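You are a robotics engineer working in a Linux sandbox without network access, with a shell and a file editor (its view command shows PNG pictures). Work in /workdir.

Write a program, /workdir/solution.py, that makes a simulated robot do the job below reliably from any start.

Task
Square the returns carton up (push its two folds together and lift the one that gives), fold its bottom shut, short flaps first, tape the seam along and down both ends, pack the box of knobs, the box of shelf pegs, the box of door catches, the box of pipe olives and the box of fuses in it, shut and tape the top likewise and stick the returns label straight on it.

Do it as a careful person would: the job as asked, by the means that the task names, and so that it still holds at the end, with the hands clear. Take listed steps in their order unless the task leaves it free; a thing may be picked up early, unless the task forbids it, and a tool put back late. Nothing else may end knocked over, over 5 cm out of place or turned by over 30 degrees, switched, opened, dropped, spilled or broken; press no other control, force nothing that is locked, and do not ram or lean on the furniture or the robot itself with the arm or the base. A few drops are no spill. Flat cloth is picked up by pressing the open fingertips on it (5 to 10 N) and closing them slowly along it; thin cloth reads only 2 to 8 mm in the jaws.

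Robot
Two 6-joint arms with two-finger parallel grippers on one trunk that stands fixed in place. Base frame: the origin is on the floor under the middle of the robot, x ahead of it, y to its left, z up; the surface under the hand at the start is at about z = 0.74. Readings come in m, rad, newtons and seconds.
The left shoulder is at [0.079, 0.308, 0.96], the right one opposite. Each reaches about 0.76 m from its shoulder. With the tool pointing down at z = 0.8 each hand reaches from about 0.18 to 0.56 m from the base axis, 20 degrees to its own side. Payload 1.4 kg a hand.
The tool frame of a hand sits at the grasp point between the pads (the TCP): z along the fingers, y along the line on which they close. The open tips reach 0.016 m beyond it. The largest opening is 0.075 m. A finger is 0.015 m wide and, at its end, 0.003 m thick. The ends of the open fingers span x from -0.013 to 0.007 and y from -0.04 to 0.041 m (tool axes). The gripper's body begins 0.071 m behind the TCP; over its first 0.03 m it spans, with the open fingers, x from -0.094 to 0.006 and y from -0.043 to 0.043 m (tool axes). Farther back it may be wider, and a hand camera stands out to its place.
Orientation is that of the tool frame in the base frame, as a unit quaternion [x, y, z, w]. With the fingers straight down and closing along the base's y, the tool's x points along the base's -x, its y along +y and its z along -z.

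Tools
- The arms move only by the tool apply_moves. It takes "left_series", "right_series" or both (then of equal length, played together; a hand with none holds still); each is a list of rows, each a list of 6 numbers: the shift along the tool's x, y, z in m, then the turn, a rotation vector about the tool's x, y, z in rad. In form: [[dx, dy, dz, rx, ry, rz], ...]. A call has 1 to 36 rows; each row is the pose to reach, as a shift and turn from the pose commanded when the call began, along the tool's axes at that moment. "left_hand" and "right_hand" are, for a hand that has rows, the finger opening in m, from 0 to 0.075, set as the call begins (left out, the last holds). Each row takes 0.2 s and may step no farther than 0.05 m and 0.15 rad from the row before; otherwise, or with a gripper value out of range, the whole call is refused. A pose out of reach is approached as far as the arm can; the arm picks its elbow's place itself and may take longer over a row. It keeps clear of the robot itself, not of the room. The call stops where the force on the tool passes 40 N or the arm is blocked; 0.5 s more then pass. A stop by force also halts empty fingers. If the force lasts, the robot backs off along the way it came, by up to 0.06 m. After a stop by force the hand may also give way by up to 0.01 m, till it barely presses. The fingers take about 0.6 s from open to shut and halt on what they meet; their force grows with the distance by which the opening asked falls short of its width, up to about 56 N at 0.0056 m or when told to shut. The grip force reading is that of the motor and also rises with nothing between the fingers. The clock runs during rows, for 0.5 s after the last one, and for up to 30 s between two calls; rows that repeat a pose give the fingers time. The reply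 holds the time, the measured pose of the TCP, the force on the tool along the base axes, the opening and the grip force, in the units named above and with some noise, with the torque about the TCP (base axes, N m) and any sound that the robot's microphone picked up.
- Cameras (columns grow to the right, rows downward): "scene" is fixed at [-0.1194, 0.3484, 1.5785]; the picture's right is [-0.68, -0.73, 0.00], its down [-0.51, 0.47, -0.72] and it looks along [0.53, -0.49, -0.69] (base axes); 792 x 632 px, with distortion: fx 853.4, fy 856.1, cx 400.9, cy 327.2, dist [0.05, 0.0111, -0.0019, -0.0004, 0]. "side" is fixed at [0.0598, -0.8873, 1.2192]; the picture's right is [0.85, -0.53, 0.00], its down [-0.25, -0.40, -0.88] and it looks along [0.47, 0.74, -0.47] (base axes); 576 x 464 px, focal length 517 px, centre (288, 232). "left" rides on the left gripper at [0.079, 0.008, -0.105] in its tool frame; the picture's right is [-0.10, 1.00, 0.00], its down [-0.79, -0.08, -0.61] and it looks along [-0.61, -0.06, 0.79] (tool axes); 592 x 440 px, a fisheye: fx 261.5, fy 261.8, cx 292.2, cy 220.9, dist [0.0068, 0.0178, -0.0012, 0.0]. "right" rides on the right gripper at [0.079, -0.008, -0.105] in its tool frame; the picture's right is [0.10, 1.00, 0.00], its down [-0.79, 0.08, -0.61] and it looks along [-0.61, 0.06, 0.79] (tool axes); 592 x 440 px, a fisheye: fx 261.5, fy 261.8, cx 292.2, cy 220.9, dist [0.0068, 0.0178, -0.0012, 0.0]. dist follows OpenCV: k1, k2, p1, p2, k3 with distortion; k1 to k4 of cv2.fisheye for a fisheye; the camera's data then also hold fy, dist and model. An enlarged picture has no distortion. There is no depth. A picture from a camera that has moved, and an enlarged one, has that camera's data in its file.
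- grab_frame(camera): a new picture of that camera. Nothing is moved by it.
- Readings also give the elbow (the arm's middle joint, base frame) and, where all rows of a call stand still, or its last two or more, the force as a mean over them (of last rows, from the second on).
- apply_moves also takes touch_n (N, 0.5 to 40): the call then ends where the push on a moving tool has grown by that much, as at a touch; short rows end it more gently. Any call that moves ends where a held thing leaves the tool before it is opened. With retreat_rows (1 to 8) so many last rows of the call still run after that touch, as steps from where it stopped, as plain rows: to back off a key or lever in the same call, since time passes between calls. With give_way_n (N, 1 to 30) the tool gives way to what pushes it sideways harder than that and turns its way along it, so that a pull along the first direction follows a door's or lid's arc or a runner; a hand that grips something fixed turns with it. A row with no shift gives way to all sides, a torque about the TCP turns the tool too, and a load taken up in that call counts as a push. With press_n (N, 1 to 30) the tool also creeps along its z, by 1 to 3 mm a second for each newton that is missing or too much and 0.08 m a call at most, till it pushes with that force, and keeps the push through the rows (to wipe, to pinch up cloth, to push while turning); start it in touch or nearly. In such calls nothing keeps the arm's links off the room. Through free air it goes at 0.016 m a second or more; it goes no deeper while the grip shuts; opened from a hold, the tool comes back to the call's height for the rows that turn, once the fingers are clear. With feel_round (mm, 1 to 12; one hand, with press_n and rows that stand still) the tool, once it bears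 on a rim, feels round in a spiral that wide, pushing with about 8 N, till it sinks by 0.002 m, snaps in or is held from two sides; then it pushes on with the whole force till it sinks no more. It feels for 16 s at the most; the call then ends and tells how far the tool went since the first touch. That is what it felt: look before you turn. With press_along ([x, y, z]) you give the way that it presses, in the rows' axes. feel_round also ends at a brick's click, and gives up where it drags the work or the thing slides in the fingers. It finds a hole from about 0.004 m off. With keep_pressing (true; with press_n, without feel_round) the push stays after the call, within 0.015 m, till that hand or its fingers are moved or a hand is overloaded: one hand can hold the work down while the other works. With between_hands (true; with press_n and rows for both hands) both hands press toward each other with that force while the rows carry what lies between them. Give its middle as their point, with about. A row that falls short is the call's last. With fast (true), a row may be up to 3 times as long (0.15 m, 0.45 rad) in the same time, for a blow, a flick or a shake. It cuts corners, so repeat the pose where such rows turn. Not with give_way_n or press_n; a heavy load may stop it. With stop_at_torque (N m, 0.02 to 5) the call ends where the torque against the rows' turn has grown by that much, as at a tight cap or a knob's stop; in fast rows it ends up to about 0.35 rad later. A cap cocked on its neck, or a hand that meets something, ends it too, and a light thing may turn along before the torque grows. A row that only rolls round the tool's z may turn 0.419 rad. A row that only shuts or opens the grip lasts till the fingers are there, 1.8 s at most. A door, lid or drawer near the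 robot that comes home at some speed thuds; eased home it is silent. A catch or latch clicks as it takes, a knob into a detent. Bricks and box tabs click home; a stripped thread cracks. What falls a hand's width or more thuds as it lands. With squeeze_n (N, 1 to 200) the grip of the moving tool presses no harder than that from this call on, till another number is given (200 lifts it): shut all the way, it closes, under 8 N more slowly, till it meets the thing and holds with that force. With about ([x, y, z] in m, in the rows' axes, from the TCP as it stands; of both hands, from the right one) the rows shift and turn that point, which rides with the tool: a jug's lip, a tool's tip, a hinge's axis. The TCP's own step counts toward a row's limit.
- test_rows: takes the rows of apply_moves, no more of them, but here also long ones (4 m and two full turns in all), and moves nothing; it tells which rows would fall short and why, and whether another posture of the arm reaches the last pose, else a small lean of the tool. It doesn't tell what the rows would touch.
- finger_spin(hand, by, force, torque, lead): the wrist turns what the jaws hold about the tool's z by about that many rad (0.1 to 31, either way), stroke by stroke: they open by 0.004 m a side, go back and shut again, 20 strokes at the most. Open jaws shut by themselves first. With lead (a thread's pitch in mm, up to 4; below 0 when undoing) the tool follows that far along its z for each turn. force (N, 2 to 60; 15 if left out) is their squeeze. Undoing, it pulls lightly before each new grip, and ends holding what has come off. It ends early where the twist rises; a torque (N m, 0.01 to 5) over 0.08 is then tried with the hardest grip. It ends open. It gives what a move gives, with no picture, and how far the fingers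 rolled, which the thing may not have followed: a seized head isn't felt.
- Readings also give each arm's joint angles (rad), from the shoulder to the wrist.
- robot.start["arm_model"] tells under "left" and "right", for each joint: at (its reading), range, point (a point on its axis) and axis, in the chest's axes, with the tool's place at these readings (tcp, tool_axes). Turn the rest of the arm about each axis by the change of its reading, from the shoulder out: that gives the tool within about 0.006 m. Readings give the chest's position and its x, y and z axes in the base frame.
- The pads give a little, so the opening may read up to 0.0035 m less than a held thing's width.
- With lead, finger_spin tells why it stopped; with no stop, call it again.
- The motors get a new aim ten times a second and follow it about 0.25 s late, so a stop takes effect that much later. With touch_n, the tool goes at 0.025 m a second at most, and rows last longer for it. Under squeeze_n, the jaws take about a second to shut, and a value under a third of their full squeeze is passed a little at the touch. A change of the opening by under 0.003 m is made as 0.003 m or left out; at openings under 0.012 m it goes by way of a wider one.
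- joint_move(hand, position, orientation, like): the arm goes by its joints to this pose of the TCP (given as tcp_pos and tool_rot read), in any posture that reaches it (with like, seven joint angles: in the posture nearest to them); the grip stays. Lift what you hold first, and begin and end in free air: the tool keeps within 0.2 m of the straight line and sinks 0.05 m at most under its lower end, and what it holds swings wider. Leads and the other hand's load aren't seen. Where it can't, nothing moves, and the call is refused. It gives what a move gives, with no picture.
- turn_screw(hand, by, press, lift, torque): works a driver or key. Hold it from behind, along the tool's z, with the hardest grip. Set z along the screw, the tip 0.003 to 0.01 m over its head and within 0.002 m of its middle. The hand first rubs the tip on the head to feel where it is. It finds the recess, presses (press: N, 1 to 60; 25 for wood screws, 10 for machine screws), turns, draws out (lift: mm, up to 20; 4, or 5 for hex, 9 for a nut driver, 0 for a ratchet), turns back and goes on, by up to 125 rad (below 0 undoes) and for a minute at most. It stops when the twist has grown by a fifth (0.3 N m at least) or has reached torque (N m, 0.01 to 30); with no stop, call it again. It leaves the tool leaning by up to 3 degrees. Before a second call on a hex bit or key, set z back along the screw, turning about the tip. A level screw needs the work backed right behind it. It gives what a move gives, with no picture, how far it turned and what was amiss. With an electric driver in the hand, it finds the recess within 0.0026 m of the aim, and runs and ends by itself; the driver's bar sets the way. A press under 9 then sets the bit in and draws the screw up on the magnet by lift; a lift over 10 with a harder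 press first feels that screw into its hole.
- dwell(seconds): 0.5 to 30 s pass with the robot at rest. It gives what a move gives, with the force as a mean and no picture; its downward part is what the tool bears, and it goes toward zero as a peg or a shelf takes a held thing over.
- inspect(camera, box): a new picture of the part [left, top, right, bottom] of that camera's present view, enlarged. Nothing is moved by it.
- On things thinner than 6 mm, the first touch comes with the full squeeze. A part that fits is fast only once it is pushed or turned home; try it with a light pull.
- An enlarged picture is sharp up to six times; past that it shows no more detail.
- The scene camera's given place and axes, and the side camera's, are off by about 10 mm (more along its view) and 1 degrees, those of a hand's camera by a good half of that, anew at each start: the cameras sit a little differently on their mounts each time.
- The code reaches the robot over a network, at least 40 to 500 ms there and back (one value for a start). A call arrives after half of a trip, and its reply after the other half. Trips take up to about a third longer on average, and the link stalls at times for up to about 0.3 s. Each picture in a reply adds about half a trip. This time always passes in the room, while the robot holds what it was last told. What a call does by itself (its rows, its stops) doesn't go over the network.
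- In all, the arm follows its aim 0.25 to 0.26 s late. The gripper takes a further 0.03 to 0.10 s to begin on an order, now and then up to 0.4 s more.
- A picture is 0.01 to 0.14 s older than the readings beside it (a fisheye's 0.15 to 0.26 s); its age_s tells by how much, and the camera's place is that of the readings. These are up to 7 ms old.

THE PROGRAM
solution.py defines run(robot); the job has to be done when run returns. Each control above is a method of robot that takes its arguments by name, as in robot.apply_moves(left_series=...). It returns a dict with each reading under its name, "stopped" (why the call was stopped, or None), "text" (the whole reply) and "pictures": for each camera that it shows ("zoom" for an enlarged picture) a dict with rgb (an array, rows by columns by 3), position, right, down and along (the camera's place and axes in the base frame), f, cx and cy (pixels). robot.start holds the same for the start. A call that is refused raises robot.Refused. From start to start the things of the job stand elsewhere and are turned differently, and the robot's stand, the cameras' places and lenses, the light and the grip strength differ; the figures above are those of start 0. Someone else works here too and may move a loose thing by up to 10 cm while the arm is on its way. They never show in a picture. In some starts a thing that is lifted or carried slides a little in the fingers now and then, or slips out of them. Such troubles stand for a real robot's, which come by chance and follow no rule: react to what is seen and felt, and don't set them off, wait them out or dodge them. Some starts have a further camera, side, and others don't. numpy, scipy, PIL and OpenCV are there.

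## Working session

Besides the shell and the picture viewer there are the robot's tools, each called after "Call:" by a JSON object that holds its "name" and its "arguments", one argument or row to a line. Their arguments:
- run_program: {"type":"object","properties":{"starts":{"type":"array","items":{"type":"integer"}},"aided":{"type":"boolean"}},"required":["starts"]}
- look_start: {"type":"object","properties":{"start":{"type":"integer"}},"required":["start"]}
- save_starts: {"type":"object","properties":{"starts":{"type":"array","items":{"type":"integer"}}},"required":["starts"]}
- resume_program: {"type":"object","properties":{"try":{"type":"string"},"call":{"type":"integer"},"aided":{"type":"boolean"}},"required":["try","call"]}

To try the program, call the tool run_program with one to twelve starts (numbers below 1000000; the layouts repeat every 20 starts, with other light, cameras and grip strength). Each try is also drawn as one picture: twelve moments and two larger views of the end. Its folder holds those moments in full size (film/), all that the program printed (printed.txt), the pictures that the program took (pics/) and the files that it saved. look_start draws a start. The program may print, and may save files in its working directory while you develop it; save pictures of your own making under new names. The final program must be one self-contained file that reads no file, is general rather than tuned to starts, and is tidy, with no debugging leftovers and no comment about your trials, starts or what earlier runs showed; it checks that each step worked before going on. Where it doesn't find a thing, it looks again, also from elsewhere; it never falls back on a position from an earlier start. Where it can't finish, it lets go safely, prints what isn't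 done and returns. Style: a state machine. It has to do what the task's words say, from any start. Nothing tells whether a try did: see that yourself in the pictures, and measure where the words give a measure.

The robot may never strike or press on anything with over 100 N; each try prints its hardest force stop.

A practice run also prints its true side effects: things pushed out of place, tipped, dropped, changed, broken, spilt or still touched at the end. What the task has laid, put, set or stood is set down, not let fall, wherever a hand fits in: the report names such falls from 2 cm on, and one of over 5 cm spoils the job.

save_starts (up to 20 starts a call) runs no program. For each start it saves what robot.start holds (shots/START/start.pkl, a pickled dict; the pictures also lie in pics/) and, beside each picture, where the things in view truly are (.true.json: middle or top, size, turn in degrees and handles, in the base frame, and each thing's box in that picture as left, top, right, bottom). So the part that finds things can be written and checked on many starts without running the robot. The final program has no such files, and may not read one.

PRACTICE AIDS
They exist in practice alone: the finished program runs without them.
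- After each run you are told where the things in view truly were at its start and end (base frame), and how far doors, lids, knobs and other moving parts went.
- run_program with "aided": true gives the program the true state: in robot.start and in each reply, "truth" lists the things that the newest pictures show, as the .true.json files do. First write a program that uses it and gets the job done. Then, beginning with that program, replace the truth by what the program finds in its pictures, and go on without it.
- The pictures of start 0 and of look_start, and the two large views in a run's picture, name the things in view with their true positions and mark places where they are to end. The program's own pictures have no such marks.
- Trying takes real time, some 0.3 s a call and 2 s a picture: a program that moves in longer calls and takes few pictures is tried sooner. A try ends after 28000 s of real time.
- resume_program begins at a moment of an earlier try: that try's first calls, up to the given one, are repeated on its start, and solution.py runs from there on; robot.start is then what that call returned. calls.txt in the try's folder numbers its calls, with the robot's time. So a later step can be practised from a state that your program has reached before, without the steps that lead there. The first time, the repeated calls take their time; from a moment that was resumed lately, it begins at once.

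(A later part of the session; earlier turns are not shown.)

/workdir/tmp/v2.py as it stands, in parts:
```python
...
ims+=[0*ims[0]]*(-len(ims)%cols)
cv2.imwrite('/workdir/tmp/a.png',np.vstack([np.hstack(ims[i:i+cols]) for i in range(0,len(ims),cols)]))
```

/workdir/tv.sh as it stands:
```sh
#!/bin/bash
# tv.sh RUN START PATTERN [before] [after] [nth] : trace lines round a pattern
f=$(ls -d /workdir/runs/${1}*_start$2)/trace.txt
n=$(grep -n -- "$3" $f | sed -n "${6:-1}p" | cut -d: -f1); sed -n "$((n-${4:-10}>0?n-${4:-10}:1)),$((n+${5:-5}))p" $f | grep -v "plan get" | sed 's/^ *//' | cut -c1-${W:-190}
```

```bash
cd /workdir && cat > tmp/ends.py <<'E'
"""last film frame of each start of a run, tiled; ./py tmp/ends.py RUN"""
import cv2,sys,glob,numpy as np
ims=[]
for d in sorted(glob.glob(f'/workdir/runs/{sys.argv[1]}_*')):
    f=sorted(glob.glob(d+'/pics/*scene.png'),key=lambda f:int(f.split('/')[-1].split('_')[0]))[-1]
    im=cv2.imread(f);h,w=im.shape[:2]
    im=cv2.resize(im[h//2-170:h//2+130,w//2-200:w//2+200],(400,300),interpolation=cv2.INTER_AREA)
    cv2.putText(im,d.split('start')[-1],(4,16),0,0.55,(0,255,255),2);ims.append(im)
ims+=[0*ims[0]]*(-len(ims)%4)
cv2.imwrite('/workdir/tmp/a.png',np.vstack([np.hstack(ims[i:i+4]) for i in range(0,len(ims),4)]))
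E
./py tmp/ends.py 088; W=170 ./tv.sh 088 410 "TROUBLE" 12 30 1 | cut -c1-190
```

```text
see watch [700] sc+si+le+ri share 0.92 m 0.92 n 606 0.94/0.97/0.87/0.93 p [ 0.456 -0.141  0.792] wall [ 0.389 -0.196  0.793] yaw -52.8 up 1.00 corner 92 flaps [97, 52, 92
=== TOP_TAPE call 700 t=999.3 real 1765
see watch [704] sc+si+le+ri share 0.92 m 0.92 n 606 0.93/0.97/0.86/0.94 p [ 0.456 -0.141  0.793] wall [ 0.389 -0.196  0.793] yaw -52.8 up 1.00 corner 92 flaps [97, 52, 92
taping [105] [35] 0.008 | 0.017 [-0.05  0.  ] [ 0.42 -0.   -0.91] | 0.017 [-0.08   0.064] [ 0.65 -0.7  -0.31] | 0.011 [-0.07   0.048] [ 0.64 -0.69 -0.34]
[706] t=1009.8 r p=[440,-587,892] e=[0,0,0] a=0 F=[-2,4,0] w=54
[708] t=1011.8 r p=[397,-674,839] e=[0,-4,3] a=1 F=[-1,0,0] w=54
see confirm tape gun [711] sc+si+ri share 0.97 m 0.97 n 98 0.97 p [ 0.447 -0.627  0.769] yaw 30.6 TRUE [0.443, -0.621, 0.769] 30.0 0
[712] t=1014.8 r p=[403,-666,809] e=[0,0,3] a=0 F=[-2,2,1] w=54
[713] t=1016.2 r p=[404,-666,804] e=[1,1,-2] a=0 F=[0,0,0] w=54
[714] t=1017.7 r p=[410,-663,766] e=[0,0,-1] a=0 F=[0,0,2] w=54
[715] t=1019.4 r p=[410,-663,765] e=[0,0,-2] a=0 F=[1,-1,2] w=22/52
[716] t=1021.1 r p=[413,-670,835] e=[11,-2,19] a=4 F=[-1,0,0] w=0 | stopped: stopped in row 4 (right hand): the held thing left the tool; the commanded pose is now the me
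!!! TROUBLE TOP_TAPE stopped in row 4 (right hand): the held thing left the tool
[719] t=1024.5 l p=[460,28,992] e=[1,1,0] a=0 F=[-2,1,-2] w=0 r p=[427,-664,857] e=[8,3,14] a=4 F=[0,1,-2] w=0
[720] t=1025.9 l p=[460,27,992] e=[0,0,0] a=0 F=[-1,0,-1] w=0
[721] t=1028.0 r p=[427,-664,857] e=[8,3,14] a=4 F=[0,0,-2] w=0
[723] t=1030.0 r p=[435,-625,879] e=[0,2,-5] a=1 F=[1,-2,0] w=0
see find tape gun [726] sc+si+ri share 0.98 m 0.98 n 141 0.99/0.97 p [ 0.447 -0.623  0.769] yaw 32.2 TRUE [0.442, -0.618, 0.769] 32.0 0
=== TOP_TAPE call 726 t=1030.0 real 1808
[728] t=1037.0 l p=[461,26,998] e=[0,0,0] a=0 F=[-1,0,-1] w=0 r p=[406,-347,981] e=[0,0,0] a=0 F=[2,-1,0] w=0
[730] t=1039.9 l p=[463,24,999] e=[2,0,3] a=1 F=[0,0,1] w=0 r p=[377,-279,1000] e=[0,0,-1] a=0 F=[2,-1,1] w=0
see watch [734] sc+si+le+ri share 0.90 m 0.90 n 611 0.93/0.97/0.82/0.91 p [ 0.456 -0.141  0.793] wall [ 0.388 -0.196  0.793] yaw -52.9 up 1.00 corner 92 flaps [99, 53, 95
=== TOP_TAPE call 734 t=1039.9 real 1822
see watch [738] sc+si+le+ri share 0.89 m 0.89 n 610 0.90/0.97/0.84/0.85 p [ 0.456 -0.141  0.793] wall [ 0.388 -0.196  0.793] yaw -52.9 up 1.00 corner 92 flaps [99, 53, 95
taping [105] [35] 0.008 | 0.017 [-0.05  0.  ] [ 0.5   0.   -0.87] | 0.016 [-0.08   0.064] [ 0.76 -0.57 -0.31] | 0.011 [-0.07   0.048] [ 0.64 -0.69 -0.35]
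[740] t=1050.5 r p=[435,-520,911] e=[0,0,0] a=0 F=[-2,3,1] w=54
[742] t=1053.5 r p=[399,-668,839] e=[-1,-1,3] a=0 F=[1,-1,1] w=54
see confirm tape gun [745] sc+si+ri share 0.91 m 0.91 n 111 0.91 p [ 0.446 -0.625  0.769] yaw 32.2 TRUE [0.442, -0.618, 0.769] 32.0 0
[746] t=1056.4 r p=[402,-667,808] e=[-1,-2,2] a=1 F=[-1,-1,2] w=54
[747] t=1057.6 r p=[404,-664,805] e=[1,2,-2] a=0 F=[-2,2,0] w=54
[748] t=1059.2 r p=[410,-659,766] e=[0,2,-1] a=0 F=[-1,-2,1] w=54
[749] t=1060.4 r p=[408,-660,764] e=[-1,2,-3] a=1 F=[-3,4,0] w=54
[750] t=1061.7 r p=[410,-662,765] e=[1,-1,-2] a=0 F=[-1,2,0] w=54
[751] t=1063.3 r p=[410,-663,765] e=[1,-1,-2] a=0 F=[0,-2,0] w=22/52
[752] t=1064.8 r p=[402,-666,809] e=[1,1,-7] a=0 F=[1,-3,-6] w=22/52
taping [105] [35] 0.008 | 0.017 [-0.05  0.  ] [ 0.5   0.   -0.87] | 0.016 [-0.08   0.064] [ 0.76 -0.57 -0.31] | 0.011 [-0.07   0.048] [ 0.64 -0.69 -0.35]
plan tape the carton where it stands: 0.0143 (1 of 1)
[754] t=1070.6 r p=[594,-422,954] e=[0,0,0] a=0 F=[4,-2,-3] w=22/52
[756] t=1073.0 r p=[609,-341,961] e=[0,0,-8] a=1 F=[1,1,-4] w=22/52
[758] t=1076.5 l p=[421,-94,932] e=[0,1,1] a=0 F=[-4,4,-1] w=75
see watch [761] sc+si+le share 0.96 m 0.96 n 477 0.95/0.98/0.95 p [ 0.456 -0.14   0.792] wall [ 0.389 -0.195  0.792] yaw -52.6 up 1.00 corner 92 flaps [98, 52, 92, 51] TR
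[762] t=1079.3 l p=[421,-94,922] e=[0,1,-2] a=0 F=[2,0,0] w=75
[763] t=1080.6 l p=[420,-93,922] e=[-1,1,-2] a=0 F=[-1,2,-1] w=75
```

View /workdir/tmp/a.png

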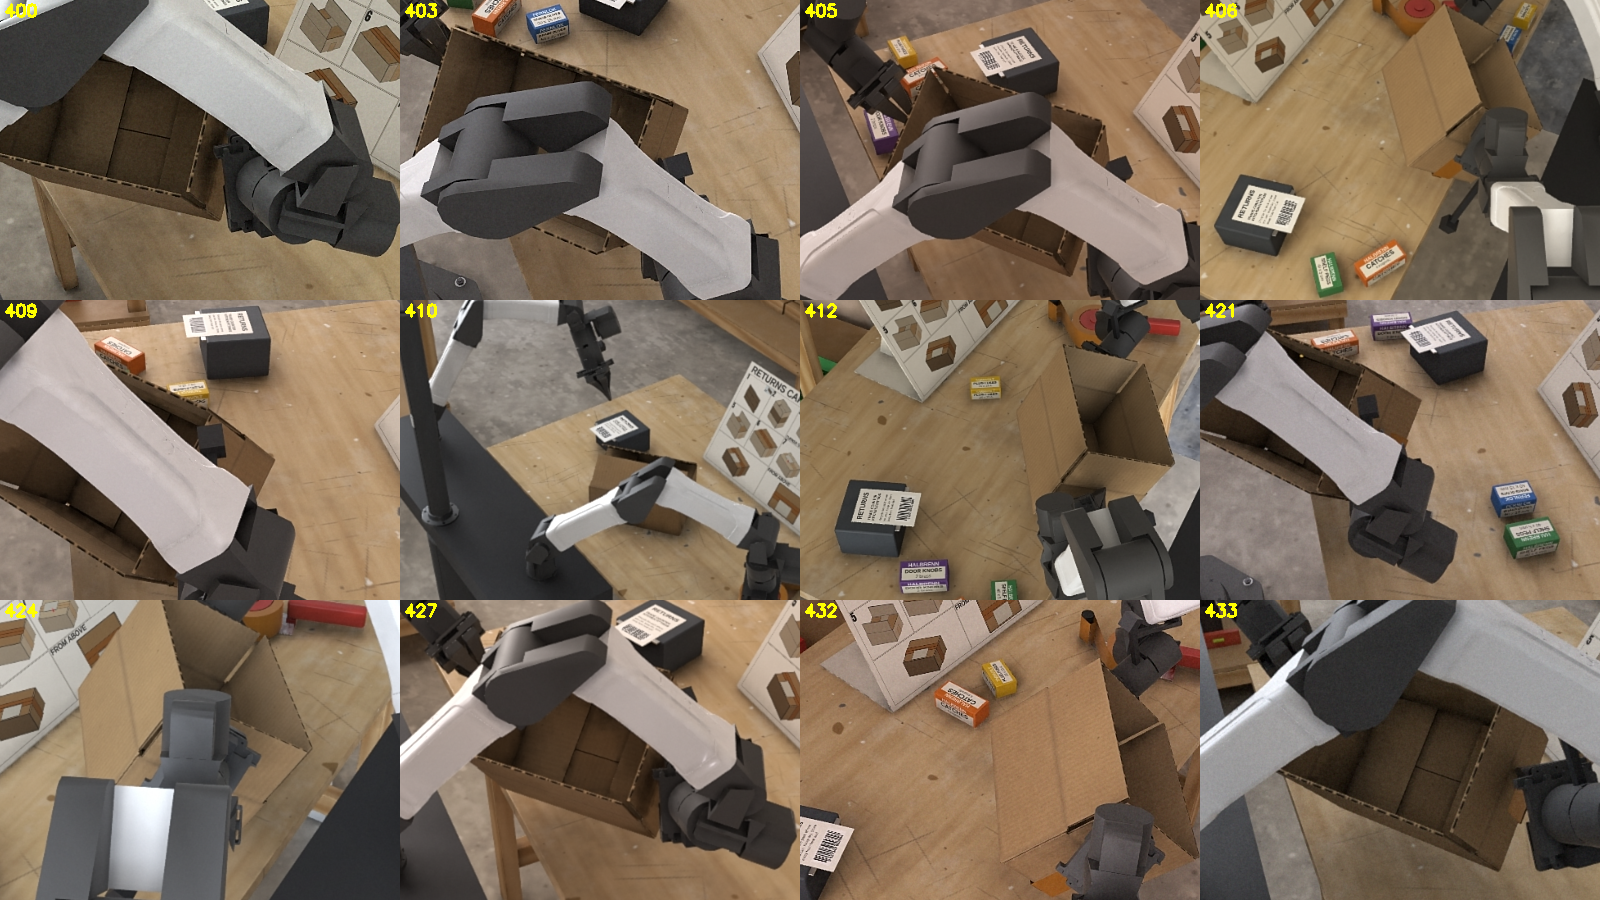

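```bash
cd /workdir && ./py -c "
import cv2;print(cv2.imread('runs/088_start400/film.png').shape, cv2.imread('runs/088_start400/film/11_1087s.png').shape)"; ls runs/088_start400/pics | tail -12; cat > tmp/ends.py <<'E'
"""last enlarged side/scene picture of each start of a run, tiled; ./py tmp/ends.py RUN"""
import cv2,sys,glob,numpy as np
ims=[]
for d in sorted(glob.glob(f'/workdir/runs/{sys.argv[1]}_*')):
    im=cv2.imread(d+'/film.png');h,w=im.shape[:2]
    k=int(sys.argv[2]) if len(sys.argv)>2 else 0
    im=im[int(h*0.53):,k*w//2:(k+1)*w//2]
    im=cv2.resize(im,(520,390),interpolation=cv2.INTER_AREA)
    cv2.putText(im,d.split('start')[-1],(4,16),0,0.55,(0,255,255),2);ims.append(im)
ims+=[0*ims[0]]*(-len(ims)%3)
cv2.imwrite('/workdir/tmp/a.png',np.vstack([np.hstack(ims[i:i+3]) for i in range(0,len(ims),3)]))
E
./py tmp/ends.py 088
```

```text
(1000, 1280, 3) (400, 640, 3)
983_left.json
983_left.png
984_right.json
984_right.png
987_zoom.json
987_zoom.png
988_zoom.json
988_zoom.png
989_left.json
989_left.png
999_zoom.json
999_zoom.png
```

View /workdir/tmp/a.png

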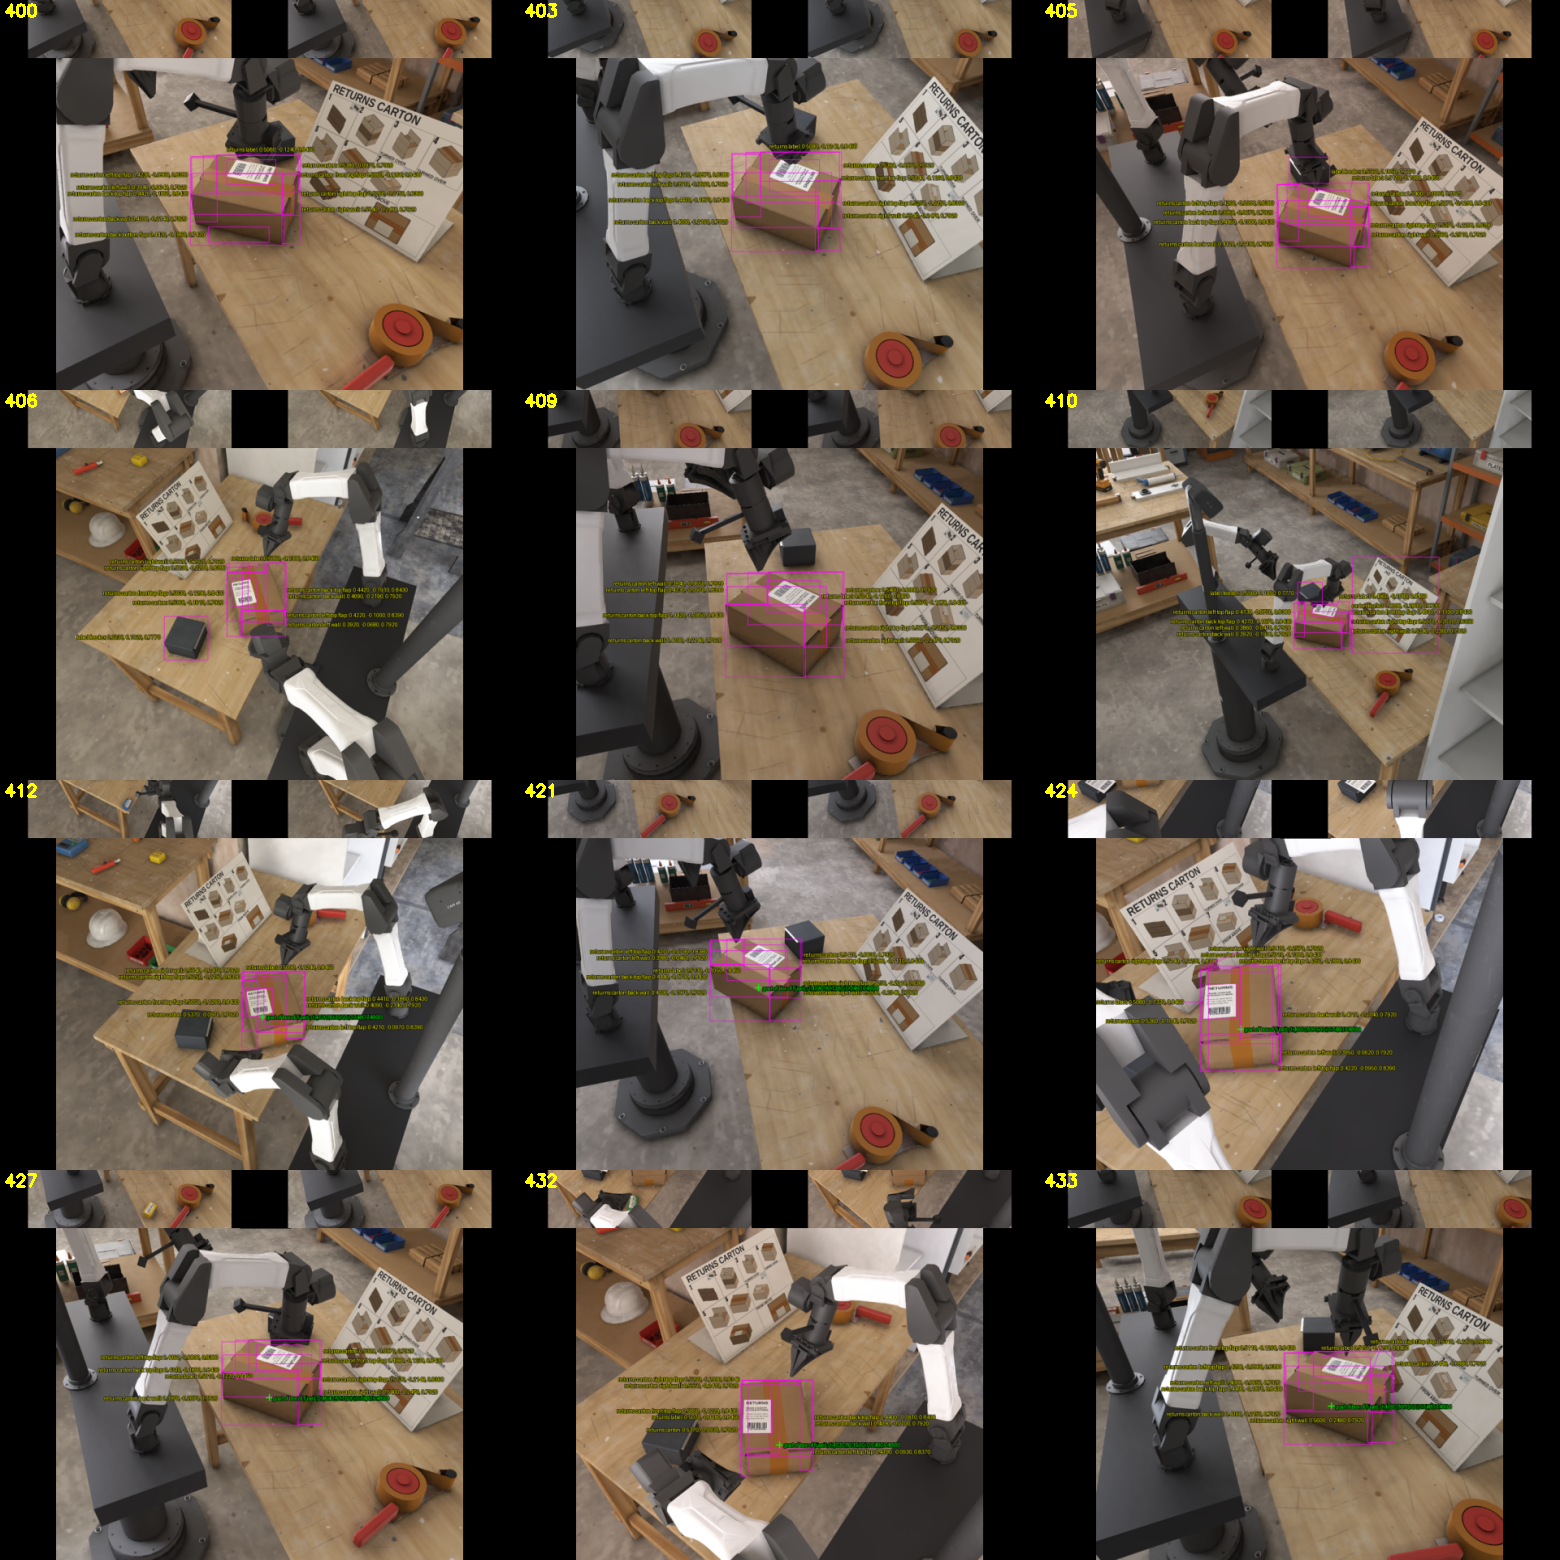

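```bash
cd /workdir && W=200 ./tv.sh 088 410 "TROUBLE" 14 14 2 | cut -c1-200; echo ......; W=200 ./tv.sh 088 410 "TROUBLE" 10 25 3 | cut -c1-200
```

```text
roller [-87.   1.  63.] 8 False
[803] t=1139.3 r p=[335,31,1017] e=[1,-4,0] a=1 F=[0,-2,1] w=22/52
roller [-101.    1.   63.] 8 False
[804] t=1140.6 r p=[325,43,1014] e=[0,-4,0] a=1 F=[0,-4,2] w=22/52 | heard: rip
roller [-113.    1.   63.] 9 False
[805] t=1142.3 r p=[323,42,1014] e=[-1,1,1] a=0 F=[0,2,-3] w=22/52
[806] t=1144.4 r p=[285,91,998] e=[-1,2,7] a=2 F=[-1,-3,-4] w=22/52
[807] t=1146.6 l p=[457,-24,907] e=[-1,1,-2] a=0 F=[0,1,-2] w=0
[809] t=1148.5 l p=[456,-40,886] e=[1,1,1] a=0 F=[-4,1,1] w=0
see watch [812] sc+si+le share 0.92 m 0.92 n 345 0.88/0.98/0.85 p [ 0.456 -0.141  0.793] wall [ 0.389 -0.196  0.794] yaw -52.7 up 1.00 corner 92 flaps [90, 90, 90, 90] TRUE [0.526, -0.083, 0.792] yaw 
roller [-154.    5.   66.] 9 False
!!! crowded left hand would fall short: row 8, 9 (row 8: the arm would meet the other arm; short by 0.01 m and 0.035 rad; no clear posture reaches the last pose from here; it does with the tool turned
!!! crowded left hand would fall short: row 6, 7, 8, 9, 10 (row 6: the arm would meet the other arm; short by 0.008 m and 0.017 rad; no clear posture reaches the last pose from here; it does with the 
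!!! crowded left hand would fall short: row 3, 4, 5, 6, 7, 8, 9, 10 (row 3: the arm would meet the other arm; short by 0.013 m and 0.017 rad; no clear posture reaches the last pose from here; it does 
!!! TROUBLE TOP_TAPE the left hand finds no room on the carton
[819] t=1153.4 l p=[456,-40,887] e=[0,0,0] a=0 F=[0,-1,1] w=0 r p=[284,93,1001] e=[-1,2,2] a=1 F=[0,2,-6] w=22/52
[820] t=1154.8 l p=[456,-40,887] e=[0,0,0] a=0 F=[0,0,0] w=0
[821] t=1156.9 r p=[284,94,1001] e=[-1,2,3] a=1 F=[2,0,-6] w=22/52
[823] t=1159.8 l p=[447,149,970] e=[-1,0,-3] a=1 F=[-2,0,-1] w=0
[825] t=1166.7 r p=[490,-552,892] e=[0,0,0] a=0 F=[0,0,-4] w=22/52 | heard: snap
[827] t=1170.1 r p=[397,-672,815] e=[-3,-3,-1] a=1 F=[-3,4,-4] w=22/52
[828] t=1171.5 r p=[409,-665,775] e=[0,-2,1] a=1 F=[-1,1,-3] w=22/52
[829] t=1172.8 r p=[410,-666,768] e=[1,-3,5] a=1 F=[1,0,-4] w=22/52
[830] t=1174.3 r p=[412,-663,768] e=[4,0,5] a=1 F=[-1,1,1] w=50
[831] t=1176.2 r p=[397,-669,831] e=[1,2,-4] a=1 F=[0,0,-1] w=50
see confirm tape gun [834] sc+si+ri share 0.97 m 0.97 n 111 0.97 p [ 0.446 -0.629  0.769] yaw 32.6 TRUE [0.443, -0.623, 0.769] 32.0 0
=== TOP_TAPE call 834 t=1176.2 real 2087
[836] t=1182.9 l p=[457,101,948] e=[0,0,0] a=0 F=[0,1,0] w=0 r p=[412,-369,969] e=[0,0,0] a=0 F=[2,-1,1] w=50
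[838] t=1185.9 l p=[459,79,937] e=[0,0,2] a=0 F=[0,0,0] w=0 r p=[379,-280,1001] e=[2,0,0] a=0 F=[1,0,0] w=50
......
roller [-113.    0.   63.] 9 False
[914] t=1290.1 r p=[324,40,1014] e=[-1,-2,3] a=1 F=[0,0,-2] w=22/52
[915] t=1292.1 r p=[285,89,995] e=[-2,-1,6] a=2 F=[0,-2,-4] w=22/52
[916] t=1294.4 l p=[460,-24,905] e=[1,1,-3] a=0 F=[0,1,-1] w=0
[918] t=1296.0 l p=[455,-41,889] e=[0,0,2] a=1 F=[1,0,0] w=0
see watch [921] sc+si+le share 0.92 m 0.92 n 341 0.93/0.98/0.81 p [ 0.456 -0.141  0.793] wall [ 0.389 -0.196  0.794] yaw -52.4 up 1.00 corner 92 flaps [90, 89, 90, 91] TRUE [0.526, -0.083, 0.792] yaw 
roller [-152.    3.   62.] 9 False
!!! crowded left hand would fall short: row 7, 8, 9 (row 7: the arm would meet the other arm; short by 0.016 m and 0.052 rad; no clear posture reaches the last pose from here; it does with the tool tu
!!! crowded left hand would fall short: row 5, 6, 7, 8, 9, 10 (row 5: the arm would meet the other arm; short by 0.015 m and 0.035 rad; no clear posture reaches the last pose from here; it does with t
!!! crowded left hand would fall short: row 2, 3, 4, 5, 6, 7, 8, 9, 10 (row 2: the arm would meet the other arm; short by 0.006 m and 0.0 rad; no clear posture reaches the last pose from here; it does
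!!! TROUBLE TOP_TAPE the left hand finds no room on the carton
[928] t=1300.9 l p=[455,-40,888] e=[0,0,-1] a=0 F=[-3,0,1] w=0 r p=[284,89,996] e=[-1,0,1] a=1 F=[0,3,-4] w=22/52
[929] t=1302.4 l p=[455,-41,888] e=[0,0,-1] a=0 F=[-1,1,2] w=0
[930] t=1304.5 r p=[284,89,996] e=[-1,0,1] a=1 F=[1,3,-6] w=22/52
[932] t=1307.3 l p=[447,149,970] e=[0,1,-3] a=1 F=[0,2,-1] w=0
[934] t=1313.9 r p=[494,-552,891] e=[0,0,0] a=0 F=[-1,1,-4] w=22/52 | heard: snap
[936] t=1317.3 r p=[398,-678,815] e=[-2,-4,1] a=2 F=[-2,4,-4] w=22/52
[937] t=1318.8 r p=[408,-671,774] e=[-1,-3,1] a=1 F=[0,0,-3] w=22/52
[938] t=1320.1 r p=[410,-671,767] e=[1,-3,5] a=1 F=[0,-1,-4] w=22/52
[939] t=1321.5 r p=[411,-668,766] e=[2,-1,3] a=1 F=[-1,1,1] w=50
[940] t=1323.4 r p=[397,-675,830] e=[1,1,-4] a=1 F=[1,0,-1] w=50
see confirm tape gun [943] sc+si+ri share 0.97 m 0.97 n 111 0.97 p [ 0.446 -0.634  0.769] yaw 33.2 TRUE [0.443, -0.628, 0.769] 33.0 0
=== TOP_TAPE call 943 t=1323.4 real 2339
[945] t=1330.3 l p=[453,98,955] e=[0,0,0] a=0 F=[1,1,0] w=0 r p=[452,-372,913] e=[0,0,0] a=0 F=[0,0,0] w=50
[947] t=1333.8 l p=[461,71,949] e=[0,0,1] a=0 F=[1,1,1] w=0 r p=[439,-241,946] e=[0,-2,-1] a=0 F=[2,0,0] w=50
see watch [951] sc+si+le+ri share 0.93 m 0.93 n 423 0.88/0.98/0.87/0.92 p [ 0.456 -0.142  0.793] wall [ 0.389 -0.197  0.794] yaw -52.7 up 1.00 corner 92 flaps [90, 89, 90, 91] TRUE [0.526, -0.083, 0.7
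=== TOP_TAPE call 951 t=1333.8 real 2351
see watch [955] sc+si+le+ri share 0.91 m 0.91 n 423 0.86/0.98/0.81/0.92 p [ 0.456 -0.141  0.793] wall [ 0.389 -0.197  0.794] yaw -52.7 up 1.00 corner 92 flaps [90, 89, 90, 91] TRUE [0.526, -0.083, 0.7
taping [105] [35] 0.009 | 0.017 [-0.05  0.  ] [ 0.42  0.   -0.91] | 0.017 [-0.08   0.064] [ 0.64 -0.7  -0.32] | 0.010 [-0.07   0.048] [ 0.6  -0.65 -0.46]
[957] t=1344.2 r p=[453,-501,891] e=[0,0,0] a=0 F=[-4,4,0] w=54
[959] t=1347.8 r p=[399,-679,838] e=[0,-1,2] a=0 q=0.83/0.83 F=[-3,4,0] w=54
see confirm tape gun [962] sc+si+ri share 0.98 m 0.98 n 101 0.98 p [ 0.446 -0.634  0.769] yaw 33.1 TRUE [0.443, -0.628, 0.769] 33.0 0
[963] t=1350.7 r p=[405,-675,809] e=[1,0,3] a=0 F=[0,0,1] w=54
[964] t=1352.0 r p=[405,-675,806] e=[0,1,0] a=0 F=[0,0,0] w=54
[965] t=1353.5 r p=[410,-672,766] e=[-1,0,-1] a=0 F=[-1,2,1] w=54
[966] t=1355.5 r p=[411,-671,766] e=[0,0,-1] a=0 F=[-2,0,3] w=22/51
```

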